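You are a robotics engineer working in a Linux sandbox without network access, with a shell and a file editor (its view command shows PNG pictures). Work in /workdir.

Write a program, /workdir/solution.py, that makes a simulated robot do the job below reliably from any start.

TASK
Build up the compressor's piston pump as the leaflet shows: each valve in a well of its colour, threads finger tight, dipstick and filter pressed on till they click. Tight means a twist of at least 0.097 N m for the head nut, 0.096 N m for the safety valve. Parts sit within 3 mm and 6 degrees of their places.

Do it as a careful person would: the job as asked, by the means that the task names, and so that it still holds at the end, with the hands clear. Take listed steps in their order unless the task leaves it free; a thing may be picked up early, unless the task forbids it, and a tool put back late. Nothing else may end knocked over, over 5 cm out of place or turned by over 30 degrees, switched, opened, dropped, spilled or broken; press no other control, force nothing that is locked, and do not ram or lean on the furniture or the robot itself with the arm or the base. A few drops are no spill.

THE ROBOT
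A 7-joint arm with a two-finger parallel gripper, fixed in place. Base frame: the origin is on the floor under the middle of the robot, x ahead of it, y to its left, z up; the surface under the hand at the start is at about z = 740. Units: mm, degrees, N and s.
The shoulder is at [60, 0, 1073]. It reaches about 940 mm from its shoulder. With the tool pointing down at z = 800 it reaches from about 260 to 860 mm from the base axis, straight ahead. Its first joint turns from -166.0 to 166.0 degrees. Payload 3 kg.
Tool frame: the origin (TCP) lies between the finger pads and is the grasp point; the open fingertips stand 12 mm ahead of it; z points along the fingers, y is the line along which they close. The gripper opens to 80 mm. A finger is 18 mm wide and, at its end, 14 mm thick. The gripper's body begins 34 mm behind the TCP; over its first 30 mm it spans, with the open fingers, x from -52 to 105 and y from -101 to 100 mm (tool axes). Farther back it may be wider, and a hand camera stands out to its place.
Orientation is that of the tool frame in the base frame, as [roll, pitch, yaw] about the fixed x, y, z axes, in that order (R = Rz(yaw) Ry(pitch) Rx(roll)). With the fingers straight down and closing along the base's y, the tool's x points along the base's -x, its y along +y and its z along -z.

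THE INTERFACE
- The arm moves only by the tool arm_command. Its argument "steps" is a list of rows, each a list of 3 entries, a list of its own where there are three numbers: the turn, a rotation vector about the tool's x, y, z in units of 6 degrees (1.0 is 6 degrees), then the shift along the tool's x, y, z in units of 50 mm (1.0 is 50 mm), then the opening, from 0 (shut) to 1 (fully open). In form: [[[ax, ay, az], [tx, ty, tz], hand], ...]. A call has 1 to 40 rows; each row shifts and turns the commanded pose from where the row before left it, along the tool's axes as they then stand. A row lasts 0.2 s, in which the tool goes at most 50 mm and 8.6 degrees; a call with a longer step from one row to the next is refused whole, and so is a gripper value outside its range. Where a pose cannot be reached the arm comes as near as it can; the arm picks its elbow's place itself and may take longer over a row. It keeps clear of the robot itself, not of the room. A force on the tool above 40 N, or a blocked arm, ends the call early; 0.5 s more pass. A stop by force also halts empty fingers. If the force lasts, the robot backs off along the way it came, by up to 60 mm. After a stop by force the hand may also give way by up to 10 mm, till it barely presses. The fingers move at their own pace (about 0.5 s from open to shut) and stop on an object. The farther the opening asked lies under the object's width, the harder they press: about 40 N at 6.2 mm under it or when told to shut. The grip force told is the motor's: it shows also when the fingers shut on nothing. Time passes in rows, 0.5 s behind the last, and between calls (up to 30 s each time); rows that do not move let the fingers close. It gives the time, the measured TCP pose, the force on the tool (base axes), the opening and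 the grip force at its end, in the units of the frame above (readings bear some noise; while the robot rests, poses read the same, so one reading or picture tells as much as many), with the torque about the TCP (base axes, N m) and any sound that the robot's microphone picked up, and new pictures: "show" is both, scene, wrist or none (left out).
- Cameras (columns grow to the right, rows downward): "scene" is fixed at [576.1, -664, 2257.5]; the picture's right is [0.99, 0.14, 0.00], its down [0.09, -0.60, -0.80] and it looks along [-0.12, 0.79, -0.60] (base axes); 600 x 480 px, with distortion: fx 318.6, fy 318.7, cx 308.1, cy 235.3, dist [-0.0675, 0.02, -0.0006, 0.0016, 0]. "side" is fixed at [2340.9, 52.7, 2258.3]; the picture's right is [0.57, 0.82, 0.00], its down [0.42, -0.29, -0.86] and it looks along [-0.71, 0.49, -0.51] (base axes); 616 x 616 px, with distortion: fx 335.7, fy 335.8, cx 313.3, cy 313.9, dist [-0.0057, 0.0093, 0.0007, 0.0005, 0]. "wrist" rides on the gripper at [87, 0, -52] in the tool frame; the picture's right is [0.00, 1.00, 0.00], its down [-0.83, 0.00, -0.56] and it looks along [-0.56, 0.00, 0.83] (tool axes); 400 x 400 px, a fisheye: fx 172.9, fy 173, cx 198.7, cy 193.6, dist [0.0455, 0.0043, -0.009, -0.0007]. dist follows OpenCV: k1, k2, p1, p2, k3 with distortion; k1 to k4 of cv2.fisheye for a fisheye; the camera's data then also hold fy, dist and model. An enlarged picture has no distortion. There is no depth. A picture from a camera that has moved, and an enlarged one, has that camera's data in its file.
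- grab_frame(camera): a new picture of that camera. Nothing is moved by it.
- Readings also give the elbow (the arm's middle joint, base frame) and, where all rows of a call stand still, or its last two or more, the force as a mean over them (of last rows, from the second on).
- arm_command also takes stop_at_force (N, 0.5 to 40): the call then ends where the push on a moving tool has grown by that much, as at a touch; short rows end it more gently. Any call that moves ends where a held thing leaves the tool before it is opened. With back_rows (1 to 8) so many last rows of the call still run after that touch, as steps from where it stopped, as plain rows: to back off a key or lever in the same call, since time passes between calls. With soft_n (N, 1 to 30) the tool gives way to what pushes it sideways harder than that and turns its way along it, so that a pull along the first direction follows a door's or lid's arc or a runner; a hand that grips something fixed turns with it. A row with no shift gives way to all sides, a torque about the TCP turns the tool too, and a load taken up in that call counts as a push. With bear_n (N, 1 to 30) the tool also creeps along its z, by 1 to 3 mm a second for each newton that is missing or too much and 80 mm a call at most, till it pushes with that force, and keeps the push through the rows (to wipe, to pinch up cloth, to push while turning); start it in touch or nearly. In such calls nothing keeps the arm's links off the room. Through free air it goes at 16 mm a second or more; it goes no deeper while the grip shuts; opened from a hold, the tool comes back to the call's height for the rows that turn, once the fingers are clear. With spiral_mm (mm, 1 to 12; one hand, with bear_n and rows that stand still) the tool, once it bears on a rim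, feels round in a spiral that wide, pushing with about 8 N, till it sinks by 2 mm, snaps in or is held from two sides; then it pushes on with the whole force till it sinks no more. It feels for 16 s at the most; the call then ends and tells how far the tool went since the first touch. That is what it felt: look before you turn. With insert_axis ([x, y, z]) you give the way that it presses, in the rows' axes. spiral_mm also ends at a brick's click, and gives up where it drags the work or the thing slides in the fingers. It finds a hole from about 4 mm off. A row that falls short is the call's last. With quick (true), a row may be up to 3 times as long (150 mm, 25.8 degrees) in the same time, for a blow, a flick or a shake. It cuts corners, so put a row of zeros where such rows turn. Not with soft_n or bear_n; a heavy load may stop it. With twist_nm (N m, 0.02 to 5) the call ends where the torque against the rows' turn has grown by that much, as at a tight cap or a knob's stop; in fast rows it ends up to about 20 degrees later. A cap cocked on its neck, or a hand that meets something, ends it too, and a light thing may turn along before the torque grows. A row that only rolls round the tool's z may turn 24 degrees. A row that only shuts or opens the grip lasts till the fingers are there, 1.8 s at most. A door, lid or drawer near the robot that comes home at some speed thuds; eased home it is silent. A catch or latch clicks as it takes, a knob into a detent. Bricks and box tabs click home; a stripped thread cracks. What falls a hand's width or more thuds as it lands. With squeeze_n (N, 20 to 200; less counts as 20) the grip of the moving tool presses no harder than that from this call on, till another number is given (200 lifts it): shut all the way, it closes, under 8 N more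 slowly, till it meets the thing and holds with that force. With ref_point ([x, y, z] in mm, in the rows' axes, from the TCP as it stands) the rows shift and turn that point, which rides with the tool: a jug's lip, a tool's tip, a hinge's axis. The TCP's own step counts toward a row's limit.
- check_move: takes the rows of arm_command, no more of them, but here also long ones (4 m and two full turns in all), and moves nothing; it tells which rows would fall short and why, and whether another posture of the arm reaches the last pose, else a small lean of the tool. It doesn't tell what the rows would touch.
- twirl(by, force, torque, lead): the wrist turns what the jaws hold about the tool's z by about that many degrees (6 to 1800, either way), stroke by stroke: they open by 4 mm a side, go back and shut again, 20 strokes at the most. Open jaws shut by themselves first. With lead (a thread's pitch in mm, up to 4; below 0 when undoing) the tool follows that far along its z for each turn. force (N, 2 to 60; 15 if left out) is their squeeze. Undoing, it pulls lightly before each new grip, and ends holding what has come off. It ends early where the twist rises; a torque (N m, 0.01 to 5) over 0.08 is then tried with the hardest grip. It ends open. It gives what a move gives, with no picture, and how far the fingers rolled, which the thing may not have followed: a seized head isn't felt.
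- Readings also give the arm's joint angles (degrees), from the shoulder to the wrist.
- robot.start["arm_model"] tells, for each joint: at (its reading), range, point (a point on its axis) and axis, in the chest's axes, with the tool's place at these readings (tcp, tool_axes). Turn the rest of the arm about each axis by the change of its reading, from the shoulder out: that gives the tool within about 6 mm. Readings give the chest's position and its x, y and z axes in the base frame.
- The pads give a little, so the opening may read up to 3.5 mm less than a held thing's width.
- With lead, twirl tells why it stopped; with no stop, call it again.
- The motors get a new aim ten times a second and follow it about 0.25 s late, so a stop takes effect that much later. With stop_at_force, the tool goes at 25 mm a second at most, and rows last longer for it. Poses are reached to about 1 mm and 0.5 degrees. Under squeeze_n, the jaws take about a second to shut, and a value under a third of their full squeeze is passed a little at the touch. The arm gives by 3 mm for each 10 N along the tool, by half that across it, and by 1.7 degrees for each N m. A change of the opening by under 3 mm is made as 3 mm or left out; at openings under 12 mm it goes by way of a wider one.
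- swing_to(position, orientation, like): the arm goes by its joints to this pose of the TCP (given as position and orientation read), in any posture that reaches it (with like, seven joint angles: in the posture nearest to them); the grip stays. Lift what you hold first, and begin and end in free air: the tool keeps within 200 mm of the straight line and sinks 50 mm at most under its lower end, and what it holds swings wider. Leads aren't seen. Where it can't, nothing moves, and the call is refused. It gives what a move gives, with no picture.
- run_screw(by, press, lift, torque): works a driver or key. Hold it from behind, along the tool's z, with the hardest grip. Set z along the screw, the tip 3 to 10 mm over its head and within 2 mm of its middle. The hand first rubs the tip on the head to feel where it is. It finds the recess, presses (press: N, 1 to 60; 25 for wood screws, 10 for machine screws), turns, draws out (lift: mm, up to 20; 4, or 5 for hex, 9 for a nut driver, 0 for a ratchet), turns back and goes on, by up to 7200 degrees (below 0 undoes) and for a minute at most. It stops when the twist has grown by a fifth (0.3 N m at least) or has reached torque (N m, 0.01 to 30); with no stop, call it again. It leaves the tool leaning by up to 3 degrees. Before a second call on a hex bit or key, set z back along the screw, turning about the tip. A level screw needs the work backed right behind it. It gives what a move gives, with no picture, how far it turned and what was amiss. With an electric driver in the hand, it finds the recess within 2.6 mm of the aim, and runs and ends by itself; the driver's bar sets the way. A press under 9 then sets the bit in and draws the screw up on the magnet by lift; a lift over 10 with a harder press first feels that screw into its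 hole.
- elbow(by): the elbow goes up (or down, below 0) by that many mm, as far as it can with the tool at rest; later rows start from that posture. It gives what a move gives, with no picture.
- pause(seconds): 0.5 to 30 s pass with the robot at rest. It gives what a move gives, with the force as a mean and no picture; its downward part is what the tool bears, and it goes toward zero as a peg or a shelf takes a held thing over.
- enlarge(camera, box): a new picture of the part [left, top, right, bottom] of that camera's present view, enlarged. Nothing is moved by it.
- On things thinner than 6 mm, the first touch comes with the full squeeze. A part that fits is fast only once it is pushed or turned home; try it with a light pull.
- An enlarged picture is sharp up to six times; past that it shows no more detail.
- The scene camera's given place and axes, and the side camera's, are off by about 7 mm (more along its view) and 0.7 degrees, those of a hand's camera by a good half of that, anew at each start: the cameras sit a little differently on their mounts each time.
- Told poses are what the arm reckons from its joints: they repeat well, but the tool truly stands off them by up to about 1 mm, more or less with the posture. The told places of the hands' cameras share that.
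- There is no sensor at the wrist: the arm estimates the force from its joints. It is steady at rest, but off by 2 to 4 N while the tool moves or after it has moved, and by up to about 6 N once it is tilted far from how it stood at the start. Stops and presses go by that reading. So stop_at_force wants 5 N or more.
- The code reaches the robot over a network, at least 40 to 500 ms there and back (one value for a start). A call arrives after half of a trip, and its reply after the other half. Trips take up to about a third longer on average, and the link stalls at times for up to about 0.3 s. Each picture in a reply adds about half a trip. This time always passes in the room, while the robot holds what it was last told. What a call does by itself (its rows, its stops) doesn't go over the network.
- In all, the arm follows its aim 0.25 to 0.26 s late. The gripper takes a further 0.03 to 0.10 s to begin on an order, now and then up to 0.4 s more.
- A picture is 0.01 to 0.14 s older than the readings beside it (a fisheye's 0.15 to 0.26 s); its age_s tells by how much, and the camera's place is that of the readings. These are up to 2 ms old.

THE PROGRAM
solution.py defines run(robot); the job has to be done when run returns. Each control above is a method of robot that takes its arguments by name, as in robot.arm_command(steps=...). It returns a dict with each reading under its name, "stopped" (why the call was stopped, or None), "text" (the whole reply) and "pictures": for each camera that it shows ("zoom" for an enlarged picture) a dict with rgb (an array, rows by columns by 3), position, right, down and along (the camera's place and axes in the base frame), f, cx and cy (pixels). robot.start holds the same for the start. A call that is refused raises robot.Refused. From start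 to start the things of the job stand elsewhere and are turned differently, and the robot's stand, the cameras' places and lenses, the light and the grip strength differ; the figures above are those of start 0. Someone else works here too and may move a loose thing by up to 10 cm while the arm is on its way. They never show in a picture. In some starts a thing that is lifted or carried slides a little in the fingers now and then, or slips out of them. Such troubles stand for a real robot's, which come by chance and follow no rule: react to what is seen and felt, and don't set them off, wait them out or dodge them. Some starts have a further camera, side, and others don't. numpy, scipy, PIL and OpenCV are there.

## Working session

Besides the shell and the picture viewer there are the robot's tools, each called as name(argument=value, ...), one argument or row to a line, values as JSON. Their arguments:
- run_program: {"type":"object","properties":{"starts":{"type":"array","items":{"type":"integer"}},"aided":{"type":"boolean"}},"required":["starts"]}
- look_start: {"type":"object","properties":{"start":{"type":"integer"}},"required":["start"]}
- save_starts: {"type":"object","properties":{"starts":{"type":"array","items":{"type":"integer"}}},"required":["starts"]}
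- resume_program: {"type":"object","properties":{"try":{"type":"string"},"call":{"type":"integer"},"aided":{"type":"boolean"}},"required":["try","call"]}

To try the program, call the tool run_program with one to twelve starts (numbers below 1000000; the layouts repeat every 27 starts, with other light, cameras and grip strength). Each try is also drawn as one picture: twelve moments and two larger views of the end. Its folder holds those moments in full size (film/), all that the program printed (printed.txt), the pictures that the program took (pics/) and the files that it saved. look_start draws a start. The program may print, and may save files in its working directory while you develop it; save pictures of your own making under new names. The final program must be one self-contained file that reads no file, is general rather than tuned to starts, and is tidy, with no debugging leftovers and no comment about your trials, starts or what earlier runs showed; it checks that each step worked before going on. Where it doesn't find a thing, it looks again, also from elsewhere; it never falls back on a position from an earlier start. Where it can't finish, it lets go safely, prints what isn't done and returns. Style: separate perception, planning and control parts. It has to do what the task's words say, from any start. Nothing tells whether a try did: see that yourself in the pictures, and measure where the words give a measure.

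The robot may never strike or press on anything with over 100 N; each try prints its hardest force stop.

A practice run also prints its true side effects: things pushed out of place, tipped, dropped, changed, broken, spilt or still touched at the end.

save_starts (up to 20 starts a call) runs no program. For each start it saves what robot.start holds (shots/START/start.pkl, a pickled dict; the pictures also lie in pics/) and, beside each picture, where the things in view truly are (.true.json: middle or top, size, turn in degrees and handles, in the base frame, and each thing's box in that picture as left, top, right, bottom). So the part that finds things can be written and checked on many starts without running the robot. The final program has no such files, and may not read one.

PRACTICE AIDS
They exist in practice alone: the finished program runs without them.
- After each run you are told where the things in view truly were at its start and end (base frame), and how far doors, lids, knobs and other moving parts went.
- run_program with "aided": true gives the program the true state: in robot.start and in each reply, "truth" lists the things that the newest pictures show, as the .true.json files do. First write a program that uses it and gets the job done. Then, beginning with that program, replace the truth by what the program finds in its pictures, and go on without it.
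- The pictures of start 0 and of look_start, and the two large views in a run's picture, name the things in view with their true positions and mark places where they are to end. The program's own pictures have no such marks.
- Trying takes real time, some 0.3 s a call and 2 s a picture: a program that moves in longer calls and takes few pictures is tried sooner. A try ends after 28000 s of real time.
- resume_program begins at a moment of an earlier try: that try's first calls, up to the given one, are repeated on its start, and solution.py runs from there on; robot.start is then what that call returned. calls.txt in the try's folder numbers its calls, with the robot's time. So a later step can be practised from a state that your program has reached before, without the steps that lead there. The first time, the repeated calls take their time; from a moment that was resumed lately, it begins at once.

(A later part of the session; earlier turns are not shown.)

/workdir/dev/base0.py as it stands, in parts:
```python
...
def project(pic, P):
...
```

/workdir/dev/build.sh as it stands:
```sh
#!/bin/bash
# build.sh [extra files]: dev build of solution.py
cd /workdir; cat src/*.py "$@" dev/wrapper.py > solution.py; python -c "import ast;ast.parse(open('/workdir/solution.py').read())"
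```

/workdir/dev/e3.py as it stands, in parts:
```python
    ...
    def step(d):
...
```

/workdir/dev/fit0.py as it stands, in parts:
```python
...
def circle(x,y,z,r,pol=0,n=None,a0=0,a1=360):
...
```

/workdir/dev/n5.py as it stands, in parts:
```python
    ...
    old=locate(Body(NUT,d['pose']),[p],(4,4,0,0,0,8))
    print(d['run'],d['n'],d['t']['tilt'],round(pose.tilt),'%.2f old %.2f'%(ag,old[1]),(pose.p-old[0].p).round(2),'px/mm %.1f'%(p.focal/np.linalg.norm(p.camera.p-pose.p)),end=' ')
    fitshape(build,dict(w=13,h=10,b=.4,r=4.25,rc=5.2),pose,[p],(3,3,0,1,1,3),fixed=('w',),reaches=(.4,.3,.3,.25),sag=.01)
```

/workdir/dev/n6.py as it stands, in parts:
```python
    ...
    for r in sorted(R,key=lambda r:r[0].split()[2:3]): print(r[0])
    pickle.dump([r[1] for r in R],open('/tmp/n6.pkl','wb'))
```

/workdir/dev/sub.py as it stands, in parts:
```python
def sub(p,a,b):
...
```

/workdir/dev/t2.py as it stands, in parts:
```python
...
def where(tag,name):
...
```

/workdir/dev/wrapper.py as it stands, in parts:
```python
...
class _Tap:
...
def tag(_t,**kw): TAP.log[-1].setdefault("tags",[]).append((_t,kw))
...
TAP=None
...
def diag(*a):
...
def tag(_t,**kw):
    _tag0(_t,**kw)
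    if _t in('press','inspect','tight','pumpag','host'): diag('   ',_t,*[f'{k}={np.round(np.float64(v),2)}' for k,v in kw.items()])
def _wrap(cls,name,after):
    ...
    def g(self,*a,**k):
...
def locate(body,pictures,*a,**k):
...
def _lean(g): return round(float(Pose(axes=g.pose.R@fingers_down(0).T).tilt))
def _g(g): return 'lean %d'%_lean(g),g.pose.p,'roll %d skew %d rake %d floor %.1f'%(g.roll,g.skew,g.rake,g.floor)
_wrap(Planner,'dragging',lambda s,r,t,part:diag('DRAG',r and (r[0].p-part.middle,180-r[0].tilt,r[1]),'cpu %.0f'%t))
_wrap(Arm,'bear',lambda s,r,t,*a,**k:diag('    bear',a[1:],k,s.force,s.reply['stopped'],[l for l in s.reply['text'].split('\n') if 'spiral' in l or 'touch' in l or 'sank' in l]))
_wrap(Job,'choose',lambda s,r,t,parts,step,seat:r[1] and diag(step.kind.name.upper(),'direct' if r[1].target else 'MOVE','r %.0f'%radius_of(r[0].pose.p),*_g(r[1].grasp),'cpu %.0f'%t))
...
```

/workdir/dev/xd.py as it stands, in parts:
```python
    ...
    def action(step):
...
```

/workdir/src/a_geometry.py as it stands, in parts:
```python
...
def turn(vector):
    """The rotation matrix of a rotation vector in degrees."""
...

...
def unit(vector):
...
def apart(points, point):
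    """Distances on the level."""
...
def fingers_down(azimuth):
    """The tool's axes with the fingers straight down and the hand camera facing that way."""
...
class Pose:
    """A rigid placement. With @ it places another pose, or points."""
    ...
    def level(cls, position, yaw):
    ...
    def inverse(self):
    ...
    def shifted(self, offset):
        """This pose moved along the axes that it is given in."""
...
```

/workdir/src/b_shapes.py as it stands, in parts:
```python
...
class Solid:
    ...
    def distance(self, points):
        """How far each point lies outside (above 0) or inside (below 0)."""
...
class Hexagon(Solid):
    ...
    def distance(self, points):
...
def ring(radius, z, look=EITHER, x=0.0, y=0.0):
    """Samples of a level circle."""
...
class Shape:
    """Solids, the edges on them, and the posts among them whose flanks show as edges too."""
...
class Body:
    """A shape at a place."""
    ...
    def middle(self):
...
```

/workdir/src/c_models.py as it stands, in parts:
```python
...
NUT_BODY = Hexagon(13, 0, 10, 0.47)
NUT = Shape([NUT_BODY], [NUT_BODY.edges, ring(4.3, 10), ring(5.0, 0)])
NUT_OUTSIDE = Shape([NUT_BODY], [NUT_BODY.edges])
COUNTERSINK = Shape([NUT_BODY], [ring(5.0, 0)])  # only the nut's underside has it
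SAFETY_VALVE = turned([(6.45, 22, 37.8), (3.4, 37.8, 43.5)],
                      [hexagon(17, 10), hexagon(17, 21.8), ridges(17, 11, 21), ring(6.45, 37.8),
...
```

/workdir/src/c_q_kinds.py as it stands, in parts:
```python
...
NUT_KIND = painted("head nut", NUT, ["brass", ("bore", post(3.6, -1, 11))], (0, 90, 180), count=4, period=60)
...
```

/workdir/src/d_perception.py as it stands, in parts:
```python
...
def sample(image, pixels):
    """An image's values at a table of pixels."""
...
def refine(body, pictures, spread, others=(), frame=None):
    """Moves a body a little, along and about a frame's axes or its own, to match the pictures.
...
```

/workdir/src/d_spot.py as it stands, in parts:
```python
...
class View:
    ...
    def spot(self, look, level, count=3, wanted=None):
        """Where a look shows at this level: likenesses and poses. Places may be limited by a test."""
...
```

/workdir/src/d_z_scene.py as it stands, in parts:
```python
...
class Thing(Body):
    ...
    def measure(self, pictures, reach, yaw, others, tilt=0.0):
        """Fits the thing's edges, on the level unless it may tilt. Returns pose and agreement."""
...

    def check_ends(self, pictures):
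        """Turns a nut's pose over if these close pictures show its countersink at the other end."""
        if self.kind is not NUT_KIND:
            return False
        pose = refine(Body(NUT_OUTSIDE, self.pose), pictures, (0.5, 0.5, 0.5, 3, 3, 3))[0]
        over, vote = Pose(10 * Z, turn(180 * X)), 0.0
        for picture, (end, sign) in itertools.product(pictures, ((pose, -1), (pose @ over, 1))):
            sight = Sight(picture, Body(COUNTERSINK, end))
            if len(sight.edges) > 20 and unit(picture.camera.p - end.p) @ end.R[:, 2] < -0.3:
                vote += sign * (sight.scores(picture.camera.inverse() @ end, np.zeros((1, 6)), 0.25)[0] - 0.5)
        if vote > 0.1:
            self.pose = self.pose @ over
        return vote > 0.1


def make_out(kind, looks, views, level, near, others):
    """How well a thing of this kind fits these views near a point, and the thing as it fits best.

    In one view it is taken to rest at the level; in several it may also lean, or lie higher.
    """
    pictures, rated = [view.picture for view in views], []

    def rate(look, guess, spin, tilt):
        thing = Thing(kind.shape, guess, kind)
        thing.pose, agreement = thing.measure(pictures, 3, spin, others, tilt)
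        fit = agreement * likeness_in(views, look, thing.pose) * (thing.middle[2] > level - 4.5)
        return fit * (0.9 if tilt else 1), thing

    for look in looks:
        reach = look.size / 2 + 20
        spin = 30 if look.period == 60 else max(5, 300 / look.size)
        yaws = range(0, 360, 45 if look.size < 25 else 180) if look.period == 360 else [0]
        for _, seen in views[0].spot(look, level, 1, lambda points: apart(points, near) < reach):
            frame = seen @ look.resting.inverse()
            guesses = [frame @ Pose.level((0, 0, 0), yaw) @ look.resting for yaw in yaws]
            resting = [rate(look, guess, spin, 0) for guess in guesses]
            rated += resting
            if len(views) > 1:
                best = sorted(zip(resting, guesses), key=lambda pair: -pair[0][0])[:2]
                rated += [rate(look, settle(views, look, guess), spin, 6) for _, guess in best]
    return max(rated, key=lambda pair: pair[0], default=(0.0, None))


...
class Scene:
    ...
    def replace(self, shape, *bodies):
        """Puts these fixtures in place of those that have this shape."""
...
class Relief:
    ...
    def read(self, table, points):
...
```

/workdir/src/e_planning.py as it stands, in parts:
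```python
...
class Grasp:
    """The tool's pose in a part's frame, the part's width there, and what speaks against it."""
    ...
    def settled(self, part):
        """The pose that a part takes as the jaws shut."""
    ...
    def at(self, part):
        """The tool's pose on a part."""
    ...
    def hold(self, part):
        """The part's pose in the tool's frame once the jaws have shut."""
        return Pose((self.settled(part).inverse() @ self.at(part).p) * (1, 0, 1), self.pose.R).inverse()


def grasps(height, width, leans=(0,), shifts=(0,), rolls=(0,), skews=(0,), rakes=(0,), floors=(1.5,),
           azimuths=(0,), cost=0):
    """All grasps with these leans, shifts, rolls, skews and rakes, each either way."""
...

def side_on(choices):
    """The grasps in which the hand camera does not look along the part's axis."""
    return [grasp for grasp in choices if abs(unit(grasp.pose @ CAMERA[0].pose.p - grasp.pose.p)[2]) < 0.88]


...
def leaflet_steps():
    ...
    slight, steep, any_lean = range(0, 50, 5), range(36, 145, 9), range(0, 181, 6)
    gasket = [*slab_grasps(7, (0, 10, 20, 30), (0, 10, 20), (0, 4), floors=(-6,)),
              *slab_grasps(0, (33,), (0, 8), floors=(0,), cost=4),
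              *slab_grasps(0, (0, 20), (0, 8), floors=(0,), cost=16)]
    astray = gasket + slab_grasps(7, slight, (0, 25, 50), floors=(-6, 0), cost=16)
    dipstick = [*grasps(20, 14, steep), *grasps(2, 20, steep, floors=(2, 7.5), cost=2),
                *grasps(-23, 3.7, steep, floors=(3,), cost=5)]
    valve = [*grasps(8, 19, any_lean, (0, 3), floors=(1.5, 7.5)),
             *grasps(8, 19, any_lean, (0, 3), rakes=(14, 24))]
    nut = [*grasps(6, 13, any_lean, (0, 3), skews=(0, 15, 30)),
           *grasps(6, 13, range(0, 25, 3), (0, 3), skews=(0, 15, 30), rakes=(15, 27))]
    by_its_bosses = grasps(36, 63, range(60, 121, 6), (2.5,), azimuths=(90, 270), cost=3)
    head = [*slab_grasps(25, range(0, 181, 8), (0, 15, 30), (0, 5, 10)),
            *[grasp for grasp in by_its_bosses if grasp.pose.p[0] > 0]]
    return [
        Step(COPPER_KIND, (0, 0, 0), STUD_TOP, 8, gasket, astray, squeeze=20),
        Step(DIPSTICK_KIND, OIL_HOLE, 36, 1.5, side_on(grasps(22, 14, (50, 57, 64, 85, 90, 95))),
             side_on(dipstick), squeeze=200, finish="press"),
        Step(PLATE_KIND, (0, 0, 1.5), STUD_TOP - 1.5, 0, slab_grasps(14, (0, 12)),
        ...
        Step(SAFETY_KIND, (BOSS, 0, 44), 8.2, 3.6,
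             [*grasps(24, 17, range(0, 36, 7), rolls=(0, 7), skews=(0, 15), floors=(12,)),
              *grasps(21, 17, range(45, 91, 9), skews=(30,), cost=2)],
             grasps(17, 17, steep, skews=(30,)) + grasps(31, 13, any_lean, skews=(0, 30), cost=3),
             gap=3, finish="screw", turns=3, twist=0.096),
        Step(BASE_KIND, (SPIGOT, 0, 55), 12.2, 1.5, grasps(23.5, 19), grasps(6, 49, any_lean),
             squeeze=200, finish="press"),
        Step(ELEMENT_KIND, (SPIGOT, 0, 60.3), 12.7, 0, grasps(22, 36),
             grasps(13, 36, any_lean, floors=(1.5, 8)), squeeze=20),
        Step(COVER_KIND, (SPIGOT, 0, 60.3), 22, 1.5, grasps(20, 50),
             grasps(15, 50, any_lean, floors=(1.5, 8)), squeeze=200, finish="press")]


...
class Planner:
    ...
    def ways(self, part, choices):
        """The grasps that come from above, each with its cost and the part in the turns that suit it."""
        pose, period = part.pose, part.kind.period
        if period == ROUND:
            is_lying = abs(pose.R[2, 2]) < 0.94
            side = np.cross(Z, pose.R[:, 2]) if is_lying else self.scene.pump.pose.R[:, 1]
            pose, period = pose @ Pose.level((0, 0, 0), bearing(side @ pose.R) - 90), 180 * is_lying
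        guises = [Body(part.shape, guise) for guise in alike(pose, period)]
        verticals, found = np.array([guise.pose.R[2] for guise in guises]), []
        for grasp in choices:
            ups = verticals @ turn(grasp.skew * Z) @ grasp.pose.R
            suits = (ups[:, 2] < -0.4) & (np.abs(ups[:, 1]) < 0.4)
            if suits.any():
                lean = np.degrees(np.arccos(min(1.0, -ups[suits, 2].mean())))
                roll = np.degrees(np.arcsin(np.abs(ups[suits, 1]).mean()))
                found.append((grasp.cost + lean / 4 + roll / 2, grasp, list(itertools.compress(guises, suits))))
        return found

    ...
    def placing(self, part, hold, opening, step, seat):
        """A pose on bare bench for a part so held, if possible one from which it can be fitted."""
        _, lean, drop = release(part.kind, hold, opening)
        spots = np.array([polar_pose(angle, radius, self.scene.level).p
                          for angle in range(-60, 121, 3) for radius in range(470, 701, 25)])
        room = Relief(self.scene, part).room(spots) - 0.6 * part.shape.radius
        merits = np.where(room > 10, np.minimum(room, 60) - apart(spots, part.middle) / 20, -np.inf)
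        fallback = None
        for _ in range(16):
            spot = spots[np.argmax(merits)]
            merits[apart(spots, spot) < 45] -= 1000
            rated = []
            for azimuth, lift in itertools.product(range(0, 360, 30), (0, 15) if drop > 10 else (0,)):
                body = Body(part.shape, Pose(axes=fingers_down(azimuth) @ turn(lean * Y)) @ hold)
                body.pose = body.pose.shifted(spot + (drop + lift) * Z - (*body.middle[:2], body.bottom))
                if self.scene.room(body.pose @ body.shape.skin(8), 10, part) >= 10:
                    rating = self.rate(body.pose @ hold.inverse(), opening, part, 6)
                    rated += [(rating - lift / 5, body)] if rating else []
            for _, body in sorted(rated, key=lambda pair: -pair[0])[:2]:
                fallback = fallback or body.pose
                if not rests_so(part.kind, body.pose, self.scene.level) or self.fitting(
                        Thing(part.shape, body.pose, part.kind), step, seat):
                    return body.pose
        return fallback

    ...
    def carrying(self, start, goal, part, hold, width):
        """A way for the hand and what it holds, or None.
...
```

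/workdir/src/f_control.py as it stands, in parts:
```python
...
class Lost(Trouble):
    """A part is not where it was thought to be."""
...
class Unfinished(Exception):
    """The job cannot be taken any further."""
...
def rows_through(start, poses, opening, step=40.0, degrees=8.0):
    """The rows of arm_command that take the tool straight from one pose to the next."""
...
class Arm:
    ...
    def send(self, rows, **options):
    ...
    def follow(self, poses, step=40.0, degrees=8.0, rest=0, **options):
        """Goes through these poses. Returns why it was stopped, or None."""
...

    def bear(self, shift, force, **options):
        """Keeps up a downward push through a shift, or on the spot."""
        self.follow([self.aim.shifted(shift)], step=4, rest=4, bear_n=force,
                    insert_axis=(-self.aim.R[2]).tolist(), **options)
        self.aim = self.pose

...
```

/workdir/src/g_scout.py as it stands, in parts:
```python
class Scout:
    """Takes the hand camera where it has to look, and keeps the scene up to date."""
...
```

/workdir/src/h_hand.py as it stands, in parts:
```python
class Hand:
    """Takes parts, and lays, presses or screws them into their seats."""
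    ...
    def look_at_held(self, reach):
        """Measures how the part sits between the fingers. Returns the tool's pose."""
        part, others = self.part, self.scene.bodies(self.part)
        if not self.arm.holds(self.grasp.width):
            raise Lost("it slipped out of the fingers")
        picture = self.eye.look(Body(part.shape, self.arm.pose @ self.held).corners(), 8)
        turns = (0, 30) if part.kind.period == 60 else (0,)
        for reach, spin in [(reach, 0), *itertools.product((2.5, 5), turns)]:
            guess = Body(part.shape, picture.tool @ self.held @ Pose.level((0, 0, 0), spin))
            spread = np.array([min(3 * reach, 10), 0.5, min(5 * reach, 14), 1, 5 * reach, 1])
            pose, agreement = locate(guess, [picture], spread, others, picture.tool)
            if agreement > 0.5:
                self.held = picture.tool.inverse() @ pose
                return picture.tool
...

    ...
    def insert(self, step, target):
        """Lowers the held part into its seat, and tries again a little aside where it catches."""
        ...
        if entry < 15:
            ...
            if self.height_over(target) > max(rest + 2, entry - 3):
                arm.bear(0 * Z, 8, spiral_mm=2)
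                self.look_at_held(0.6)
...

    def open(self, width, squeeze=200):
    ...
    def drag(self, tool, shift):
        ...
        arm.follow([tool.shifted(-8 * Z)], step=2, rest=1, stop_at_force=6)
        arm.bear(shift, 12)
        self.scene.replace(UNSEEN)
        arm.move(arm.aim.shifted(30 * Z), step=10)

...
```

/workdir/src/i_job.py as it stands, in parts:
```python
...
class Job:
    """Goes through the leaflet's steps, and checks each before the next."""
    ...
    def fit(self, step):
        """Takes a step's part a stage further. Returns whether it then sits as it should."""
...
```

View /workdir/view/a.png

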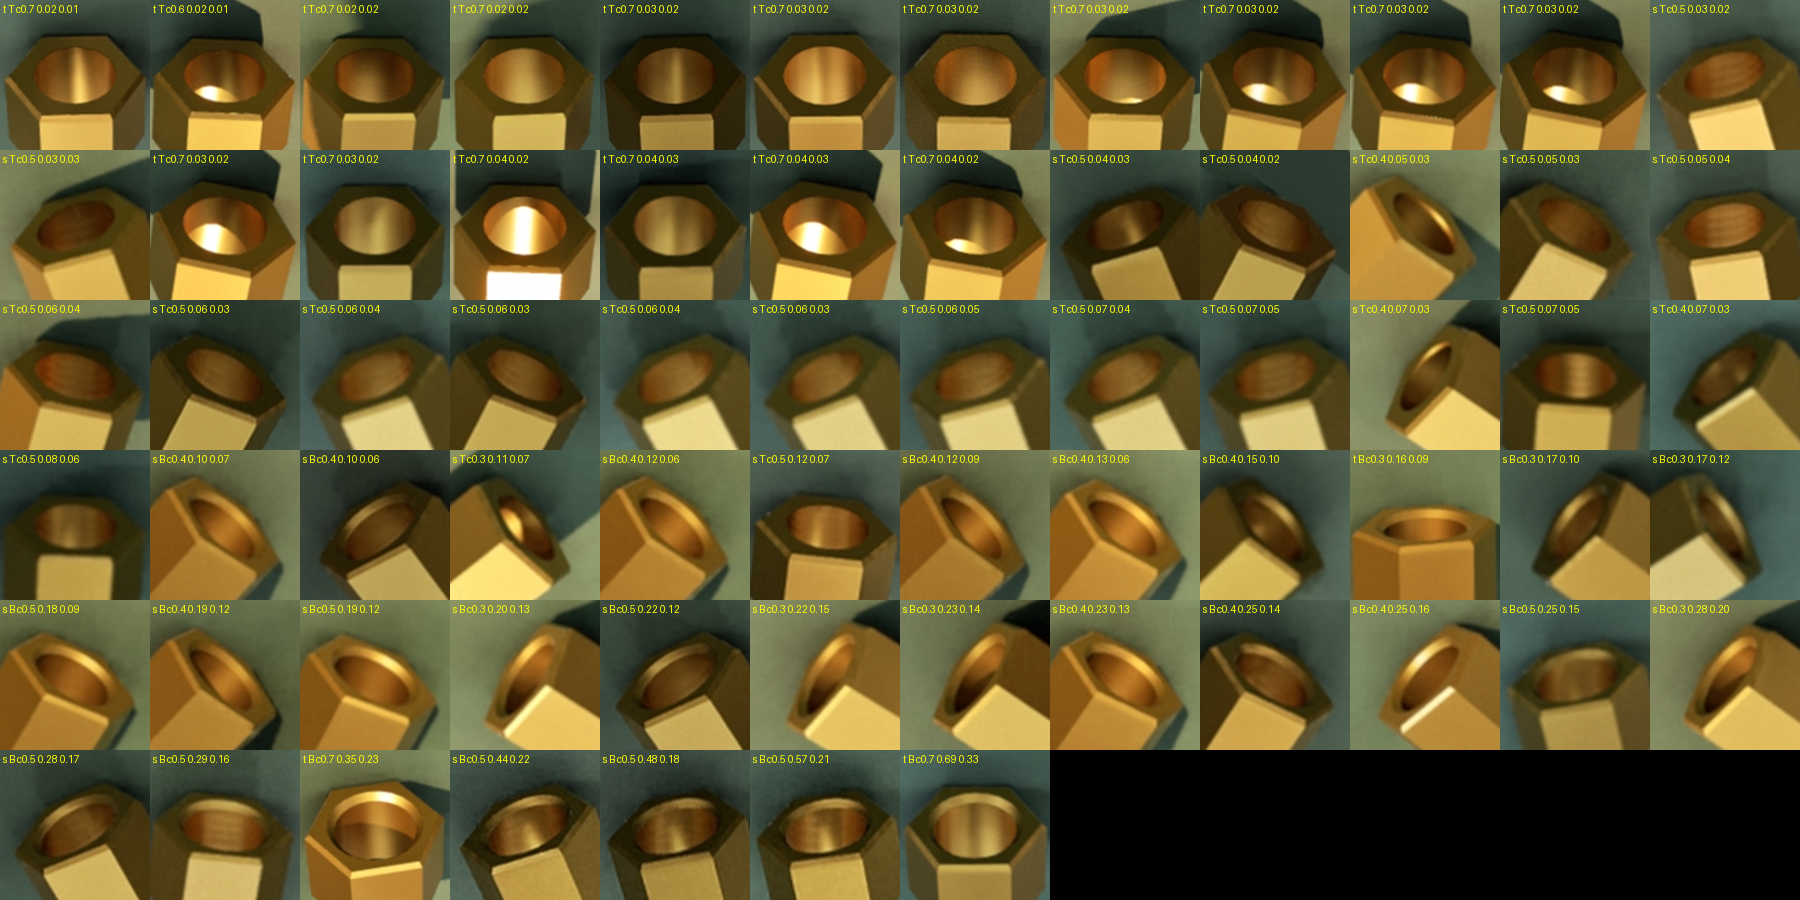

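```bash
cd /workdir && python - <<'E'
import sys; sys.path.insert(0,'dev')
from sub import sub
s=open('src/d_z_scene.py').read()
a=s.index('    def check_ends'); b=s.index('def make_out')
s=s[:a]+'''    def check_ends(self, pictures):
        """Turns a nut's pose over if close pictures show that its countersink is at the other end."""
        over, votes = Pose(10 * Z, turn(180 * X)), []
        for picture in pictures if self.kind is NUT_KIND else ():
            pose = refine(Body(NUT_OUTSIDE, self.pose), [picture], (0.5, 0.5, 0.5, 3, 3, 3))[0]
            for end, is_underside in ((pose, True), (pose @ over, False)):
                if unit(end.p - picture.camera.p) @ end.R[:, 2] > 0.55:
                    pixels = picture.project(end @ np.array([circle(4.7, 0), circle(5.4, 0)]))
                    inner, outer = np.log(sample(picture.smooth, pixels) + 20)
                    votes.append(is_underside != (np.median(np.abs(inner - outer).mean(1)) > 0.13))
        is_wrong = sum(votes) > len(votes) / 2
        if is_wrong:
            self.pose = self.pose @ over
        return is_wrong


'''+s[b:]
open('src/d_z_scene.py','w').write(s)
sub('src/c_models.py','''NUT = Shape([NUT_BODY], [NUT_BODY.edges, ring(4.3, 10), ring(5.0, 0)])
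NUT_OUTSIDE = Shape([NUT_BODY], [NUT_BODY.edges])
COUNTERSINK = Shape([NUT_BODY], [ring(5.0, 0)])  # only the nut's underside has it
''','''NUT_OUTSIDE = Shape([NUT_BODY], [NUT_BODY.edges])
NUT = Shape([NUT_BODY], [NUT_BODY.edges, ring(4.3, 10), ring(5, 0)])  # its underside is countersunk
''')
sub('src/e_planning.py','''        return Pose((self.settled(part).inverse() @ self.at(part).p) * (1, 0, 1), self.pose.R).inverse()
''','''        lift = (self.settled(part) @ self.pose).inverse() @ self.at(part).p
        return (self.pose @ Pose(lift * (1, 0, 1))).inverse()
''')
sub('src/e_planning.py','''def side_on(choices):''','''def by_its_ends(length, tilt=90):
    """The grasps of a part that lies at this tilt in which the jaws shut along its axis."""
    return [Grasp(Pose(length / 2 * Z, fingers_down(0) @ turn(side * Y) @ turn(spin * Z) @ turn(lean * Y)),
                  length, cost=0, floor=1.5, roll=0, skew=0, rake=0)
            for side, spin, lean in itertools.product((tilt, -tilt), (90, -90), range(-30, 31, 15))]


def side_on(choices):''')
sub('src/e_planning.py','''             *grasps(8, 19, any_lean, (0, 3), rakes=(14, 24))]''','''             *grasps(8, 19, any_lean, (0, 3), rakes=(14, 24)), *by_its_ends(15, 101)]''')
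sub('src/e_planning.py','''skews=(0, 15, 30), rakes=(15, 27))]''','''skews=(0, 15, 30), rakes=(15, 27)), *by_its_ends(10)]''')
sub('src/e_planning.py','''             grasps(13, 36, any_lean, floors=(1.5, 8)), squeeze=20),''','''             grasps(13, 36, any_lean, floors=(1.5, 8)) + by_its_ends(22), squeeze=20),''')
sub('src/e_planning.py','''(np.abs(ups[:, 1]) < 0.4)''','''(np.abs(ups[:, 1]) < (0.15 if grasp.skew else 0.4))''')
sub('src/e_planning.py','''        merits = np.where(room > 10, np.minimum(room, 60) - apart(spots, part.middle) / 20, -np.inf)
''','''        merits = (np.minimum(room, 60) + np.minimum(self.scene.pump.distance(spots + 60 * Z), 130) / 3
                  - apart(spots, part.middle) / 20 - 1000 * (room < 10))
''')
sub('src/e_planning.py','''            merits[apart(spots, spot) < 45] -= 1000
''','''            merits[apart(spots, spot) < 45] -= 300
''')
sub('src/h_hand.py','''        for reach, spin in [(reach, 0), *itertools.product((2.5, 5), turns)]:
            guess = Body(part.shape, picture.tool @ self.held @ Pose.level((0, 0, 0), spin))
            spread = np.array([min(3 * reach, 10), 0.5, min(5 * reach, 14), 1, 5 * reach, 1])
            pose, agreement = locate(guess, [picture], spread, others, picture.tool)
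            if agreement > 0.5:
''','''        guesses = [Body(part.shape, picture.tool @ self.held @ Pose.level((0, 0, 0), spin)) for spin in turns]
        for reach in (reach, 2.5, 5):
            spread = np.array([min(3 * reach, 10), 0.5, min(5 * reach, 14), 1, 5 * reach, 1])
            pose, agreement = max((locate(guess, [picture], spread, others, picture.tool) for guess in guesses),
                                  key=lambda fit: fit[1])
            if agreement > 0.5:
''')
sub('src/h_hand.py','''        arm.bear(shift, 12)
''','''        pressed = arm.aim.shifted(-3.5 * Z)
        arm.follow([pressed], step=1, rest=1)
        arm.follow([pressed.shifted(shift)], step=3, rest=1, stop_at_force=15)
''')
sub('src/h_hand.py','''arm.bear(0 * Z, 8, spiral_mm=2)''','''arm.feel_round(2)''')
sub('src/f_control.py','''    def bear(self, shift, force, **options):
        """Keeps up a downward push through a shift, or on the spot."""
        self.follow([self.aim.shifted(shift)], step=4, rest=4, bear_n=force,
                    insert_axis=(-self.aim.R[2]).tolist(), **options)
''','''    def feel_round(self, radius):
        """Pushes down lightly and feels round in a spiral for the way in."""
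        self.follow([self.aim], rest=4, bear_n=8, spiral_mm=radius, insert_axis=(-self.aim.R[2]).tolist())
''')
s=open('dev/wrapper.py').read()
s=s.replace("_wrap(Arm,'bear',lambda s,r,t,*a,**k:diag('    bear',a[1:],k,","_wrap(Hand,'drag',lambda s,r,t,*a:diag('    dragged',[(np.round(e['reply']['ft_force']).tolist(),(e['reply']['stopped'] or '')[:60]) for e in TAP.log[-4:-1] if 'reply' in e]))\n_wrap(Arm,'feel_round',lambda s,r,t,*a,**k:diag('    bear',")
s=s.replace("'roll %d skew %d rake %d floor %.1f'%(g.roll,g.skew,g.rake,g.floor)","'w %d roll %d skew %d rake %d floor %.1f'%(g.width,g.roll,g.skew,g.rake,g.floor)")
open('dev/wrapper.py','w').write(s)
E
cat > dev/n8.py <<'E'
from n6 import *
POS=pickle.load(open('/tmp/n6.pkl','rb')); over=Pose(10*Z,turn(180*X))
from collections import Counter
C=Counter()
for d in D:
    if d['what']=='take' and d['t']:
        k=[(abs(s['n']-d['n']),i) for i,s in enumerate(S) if s['run']==d['run'] and np.linalg.norm(np.subtract(s['t']['centre'],d['t']['centre']))<3 and s['t']['tilt']==d['t']['tilt']]
        pose=Pose(*POS[min(k)[1]]) if k else d['pose']
        for wrong in (0,1):
            t=Thing(NUT,pose@over if wrong else pose,NUT_KIND); t.pose,ag=t.measure(d['pics'],4,6,[])
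            c=abs(unit(t.middle-d['pics'][0].camera.p)@t.pose.R[:,2])
            C[round(d['t']['tilt']/90)*90,'frontal' if c>.55 else 'side','wrong' if wrong else 'right',bool(t.check_ends(d['pics'])),bool(ag>.42)]+=1
for k in sorted(C): print(k,C[k])
for d in D:
    if d['what']=='held' and d['t'] and 45<d['t']['tilt']<135:
        p=d['pics'][0]; print(d['run'],d['n'],'old %.2f'%d['fit'],[round(locate(Body(NUT,d['pose']@Pose.level((0,0,0),s)),[p],(3,.5,5,1,5,1),[],p.tool)[1],2) for s in(0,30)],round(2*p.hand.shape.solids[0].middle[1]-14,1))
E
cd dev && OMP_NUM_THREADS=1 timeout 570 python n8.py | sed 's/np.float64//g'
```

```text
(0, 'frontal', 'right', False, True) 27
(0, 'frontal', 'wrong', True, True) 27
(90, 'frontal', 'right', False, True) 19
(90, 'frontal', 'wrong', True, True) 19
(90, 'side', 'right', False, True) 47
(90, 'side', 'wrong', False, True) 47
(180, 'frontal', 'right', False, True) 5
(180, 'frontal', 'wrong', True, True) 5
042.26 161 old 0.69 [(0.48), (0.86)] 13.6
042.26 210 old 0.56 [(0.75), (0.42)] 24.4
042.26 214 old 0.61 [(0.44), (0.74)] 13.4
042.26 263 old 0.45 [(0.48), (0.85)] 13.6
042.3 141 old 0.42 [(0.47), (0.75)] 13.4
042.3 247 old 0.49 [(0.94), (0.42)] 24.2
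042.3 289 old 0.49 [(0.46), (0.85)] 13.4
042.3 339 old 0.44 [(0.47), (0.84)] 13.5
042.3 388 old 0.49 [(0.49), (0.83)] 13.8
042.3 476 old 0.56 [(0.91), (0.45)] 11.7
042.3 525 old 0.41 [(0.45), (0.55)] 13.8
042.8 140 old 0.45 [(0.44), (0.84)] 13.8
042.8 189 old 0.47 [(0.47), (0.83)] 13.5
042.20 108 old 0.63 [(0.45), (0.84)] 13.9
042.23 121 old 0.77 [(0.47), (0.82)] 13.3
042.5 102 old 0.50 [(0.5), (0.82)] 14.0
```

```bash
cd /workdir && cat > dev/xf.py <<'E'


# ---- dev experiment: parts are let go at random points of the carry ----
_XP=0.55; _XSEED=1; _xs=dict(rng=None,step=None,n0=0,done=False)
def _true_of(kind,near):
    T=[t for t in getattr(TAP,'last_truth',None) or [] if t['name'].split()[-1]==kind.name.split()[-1]]
    return min(T,key=lambda t:np.linalg.norm(t['centre']-near),default=None)
_carry=Hand.carry
def _xcarry(s,target):
    rng=_xs['rng']
    if _xs['done'] or target.p[2]<800 or rng.random()>_XP:
        _xs['done']|=target.p[2]>=800; return _carry(s,target)
    _xs['done']=True; arm=s.arm
    way=s.planner.carrying(arm.aim,target@s.held.inverse(),s.part,s.held,s.grasp.width)
    if way is None: return _carry(s,target)
    rows=rows_through(arm.aim,way[1:],0,20,8.5); k=int(len(rows)*rng.random()**1.2); rows=rows[:k+3]
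    for row in rows[k:]: row[2]=min(80,s.grasp.width+7)/80
    arm.send(rows); arm.aim=arm.pose; diag('INJECT',s.part.kind.name,'row',k,'height %.0f'%(arm.pose.p[2]-740))
    raise Lost('injected')
Hand.carry=_xcarry
_persist=Job.persist
def _xpersist(s,step,action):
    if _xs['rng'] is None: _xs['rng']=np.random.default_rng([_XSEED,int(abs(s.scene.pump.pose.p[0])*1000)])
    _xs.update(n0=TAP.n,done=False)
    def limited(step):
        if TAP.n-_xs['n0']>420: raise Unfinished('too many calls')
        return action(step)
    _persist(s,step,limited); diag('STEP',step.kind.name,TAP.n-_xs['n0'],'calls')
Job.persist=_xpersist
_ti=Scout.take_in
def _take_in(s,fit,thing,view):
    if thing is not None and thing.kind in s.scene.strayed: tag('studied',kind=thing.kind.name,fit=fit,pose=(thing.pose.p,thing.pose.R))
    _ti(s,fit,thing,view)
Scout.take_in=_take_in
E
dev/build.sh dev/xf.py; (cd dev; OMP_NUM_THREADS=1 timeout 500 python plan.py 0 13 | cut -c1-250)
```

```text
0 26s (11) [nut r667 6 c0 t0] dipstick:95
13 83s (17) [dipstick r557 126 c5 t94] [plate r808 6 c7 t0] [nut r827 3 c12 t0] [element r807 6 c2 t0] dipstick:85
```

```bash
cd /workdir && ls && cat dev/xf.py && wc -l src/*.py && cat dev/build.sh
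```

```text
dev
pics
runs
shots
solution.py
src
src_old1
src_old2
src_old3
src_old4
src_old5
start0
view


# ---- dev experiment: parts are let go at random points of the carry ----
_XP=0.55; _XSEED=1; _xs=dict(rng=None,step=None,n0=0,done=False)
def _true_of(kind,near):
    T=[t for t in getattr(TAP,'last_truth',None) or [] if t['name'].split()[-1]==kind.name.split()[-1]]
    return min(T,key=lambda t:np.linalg.norm(t['centre']-near),default=None)
_carry=Hand.carry
def _xcarry(s,target):
    rng=_xs['rng']
    if _xs['done'] or target.p[2]<800 or rng.random()>_XP:
        _xs['done']|=target.p[2]>=800; return _carry(s,target)
    _xs['done']=True; arm=s.arm
    way=s.planner.carrying(arm.aim,target@s.held.inverse(),s.part,s.held,s.grasp.width)
    if way is None: return _carry(s,target)
    rows=rows_through(arm.aim,way[1:],0,20,8.5); k=int(len(rows)*rng.random()**1.2); rows=rows[:k+3]
    for row in rows[k:]: row[2]=min(80,s.grasp.width+7)/80
    arm.send(rows); arm.aim=arm.pose; diag('INJECT',s.part.kind.name,'row',k,'height %.0f'%(arm.pose.p[2]-740))
    raise Lost('injected')
Hand.carry=_xcarry
_persist=Job.persist
def _xpersist(s,step,action):
    if _xs['rng'] is None: _xs['rng']=np.random.default_rng([_XSEED,int(abs(s.scene.pump.pose.p[0])*1000)])
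    _xs.update(n0=TAP.n,done=False)
    def limited(step):
        if TAP.n-_xs['n0']>420: raise Unfinished('too many calls')
        return action(step)
    _persist(s,step,limited); diag('STEP',step.kind.name,TAP.n-_xs['n0'],'calls')
Job.persist=_xpersist
_ti=Scout.take_in
def _take_in(s,fit,thing,view):
    if thing is not None and thing.kind in s.scene.strayed: tag('studied',kind=thing.kind.name,fit=fit,pose=(thing.pose.p,thing.pose.R))
    _ti(s,fit,thing,view)
Scout.take_in=_take_in
   101 src/a_geometry.py
   181 src/b_shapes.py
   109 src/c_models.py
   127 src/c_q_kinds.py
   211 src/d_perception.py
   113 src/d_spot.py
   166 src/d_z_scene.py
   523 src/e_planning.py
   201 src/f_control.py
   214 src/g_scout.py
   219 src/h_hand.py
   169 src/i_job.py
  2334 total
#!/bin/bash
# build.sh [extra files]: dev build of solution.py
cd /workdir; cat src/*.py "$@" dev/wrapper.py > solution.py; python -c "import ast;ast.parse(open('/workdir/solution.py').read())"
```

```bash
cd /workdir && cat src/i_job.py
```

```text
# ======================================================================================
# The job
# ======================================================================================

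class Job:
    """Goes through the leaflet's steps, and checks each before the next."""

    ROUNDS = 30

    def __init__(self, robot):
        self.scene, self.arm = Scene(), Arm(robot)
        self.eye, self.planner = Eye(robot, self.arm), Planner(self.arm.kinematics, self.scene)
        self.scout = Scout(self.arm, self.eye, self.scene, self.planner)
        self.hand = Hand(self.arm, self.eye, self.scene, self.planner)
        self.steps = leaflet_steps()
        self.part = None  # the part that is being worked on
        self.missed = None  # the kinds that have to be searched for, and where to begin

    def run(self):
        self.scout.find_pump()
        self.scout.search(BENCH_KINDS)
        for part, step in self.planner.awkward(self.steps):
            self.persist(step, functools.partial(self.clear_out, part, part.middle))
        while self.steps:
            self.persist(self.steps[0], self.fit)
            self.steps.pop(0)

    def persist(self, step, action):
        """Repeats an action for a step till it says that it is done, and mends what goes wrong."""
        for _ in range(self.ROUNDS):
            try:
                if self.hand.part:
                    self.put_down(step)
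                elif self.missed:
                    self.scout.search(*self.missed, self.levels(step))
                    self.missed = None
                elif action(step):
                    return
            except Trouble as trouble:
                print(f"The {step.kind.name}: {trouble}.")
                if isinstance(trouble, Missing):
                    self.scout.misses.append(self.part)
                if isinstance(trouble, Lost) and self.part in self.scene.loose:
                    self.lose()
        raise Unfinished(f"the {step.kind.name} could not be fitted")

    def lose(self):
        """Gives up the present part's place, and has it searched for where it was last."""
        arm, hand = self.arm, self.hand
        self.scene.forget(self.part)
        self.missed = ([self.part.kind], arm.pose.p if hand.part else self.part.middle)
        if arm.opening_aim == 0:
            hand.open(max(hand.grasp.width, arm.opening) + 6)

    def seat_of(self, step):
        return self.scene.pump.pose @ Pose(step.seat)

    def levels(self, step):
        """The heights on the pump at which a step's part may come to lie."""
        tops = [part.pose.p[2] + 2 * part.shape.solids[0].half[2]
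                for part in self.scene.fitted if part.kind.period == 360]
        deck = self.scene.pump.pose.p[2]
        levels = [self.seat_of(step).p[2] + step.kind.shape.low[2] + 3, max([deck, *tops]), deck + STUD_TOP]
        return [level for k, level in enumerate(levels) if all(abs(level - other) > 8 for other in levels[:k])]

    def clear_out(self, part, place, step):
        """Moves a part from its place to a better one while the pump is still low, if that can be done."""
        plan = part in self.scene.loose and apart(part.middle, place) < 10 and self.planner.moving(part, step)
        if plan:
            self.part = part
            self.hand.take(part, plan, step.squeeze)
        return not plan

    def put_down(self, step):
        hand, part = self.hand, self.hand.part
        target = self.planner.placing(part, hand.held, hand.grasp.opening, step, self.seat_of(step))
        if target is None:
            raise Unfinished(f"there is no place to put the {part.kind.name} down")
        hand.set_down(target)
        if rests_so(part.kind, target, self.scene.level):
            part.pose = target.shifted((self.scene.level - part.bottom) * Z)
        else:
            self.lose()

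    def fit(self, step):
        """Takes a step's part a stage further. Returns whether it then sits as it should."""
        hand, seat = self.hand, self.seat_of(step)
        if not self.scene.of_kind(step.kind):
            self.scene.strayed.add(step.kind)
            self.scout.search([step.kind])
        parts = sorted(self.scene.of_kind(step.kind), key=lambda part: abs(radius_of(part.pose.p) - 550))
        if not parts:
            raise Unfinished(f"no {step.kind.name} was found")
        self.part = min(parts, key=lambda part: step.height_in(seat, part.pose))
        height = step.height_in(seat, self.part.pose)
        if step.finish == "screw" and height < step.rest + 2:
            self.screw(step, seat, min(height, step.rest))
        elif step.finish != "lay" or height > SEATED:
            self.part, plan = self.choose(parts, step, seat)
            if plan is None:
                self.draw_clear()
                return False
            hand.take(self.part, plan, step.squeeze)
            if plan.target is None:
                return False
            self.seat(step, plan.target)
        self.scout.inspect(self.part, step, seat)
        if step.height_in(seat, self.part.pose) > SEATED:
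            raise Trouble("it does not sit in its place")
        self.scene.loose.remove(self.part)
        self.scene.fitted.append(self.part)
        return True

    def choose(self, parts, step, seat):
        """One of these parts and a plan for it, if possible one that takes it straight to its seat."""
        for planning in (functools.partial(self.planner.fitting, seat=seat), self.planner.moving):
            for part in parts:
                plan = planning(part, step)
                if plan:
                    return part, plan
        return parts[0], None

    def draw_clear(self):
        way = self.planner.dragging(self.part)
        if way is None:
            raise Missing("the hand cannot get at it")
        self.hand.drag(*way)
        self.part.pose = self.part.pose.shifted(0.7 * way[1])
        self.lose()

    def seat(self, step, target):
        """Brings the held part into its seat, finishes it as its step says, and lets go."""
        self.hand.insert(step, target)
        self.part.pose = target
        if step.finish == "screw":
            self.screw(step, target, step.rest)
            return
        if step.finish == "press":
            self.hand.press(target)
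        self.hand.let_go(step.gap)

    def screw(self, step, target, height):
        self.part.pose = target
        try:
            self.hand.screw(step, target, height)
        except Trouble as trouble:
            self.hand.open(step.fitting[0].width + 2 * step.gap)
            is_there = self.scout.look_round_seat(self.part, step)
            raise (Trouble if is_there else Lost)(str(trouble)) from None

    def stand_down(self):
        """Puts down what the hand may hold, and leaves it high over the bench."""
        for action in (lambda: self.hand.part and self.put_down(self.steps[0]), self.arm.rise):
            try:
                action()
            except (Trouble, Unfinished) as trouble:
                print(f"While standing down: {trouble}.")


def run(robot):
    job = Job(robot)
    try:
        job.run()
    except (Trouble, Unfinished) as trouble:
        print(f"Stopped: {trouble}.")
        print("Not done:", ", ".join(step.kind.name for step in job.steps))
    job.stand_down()
```

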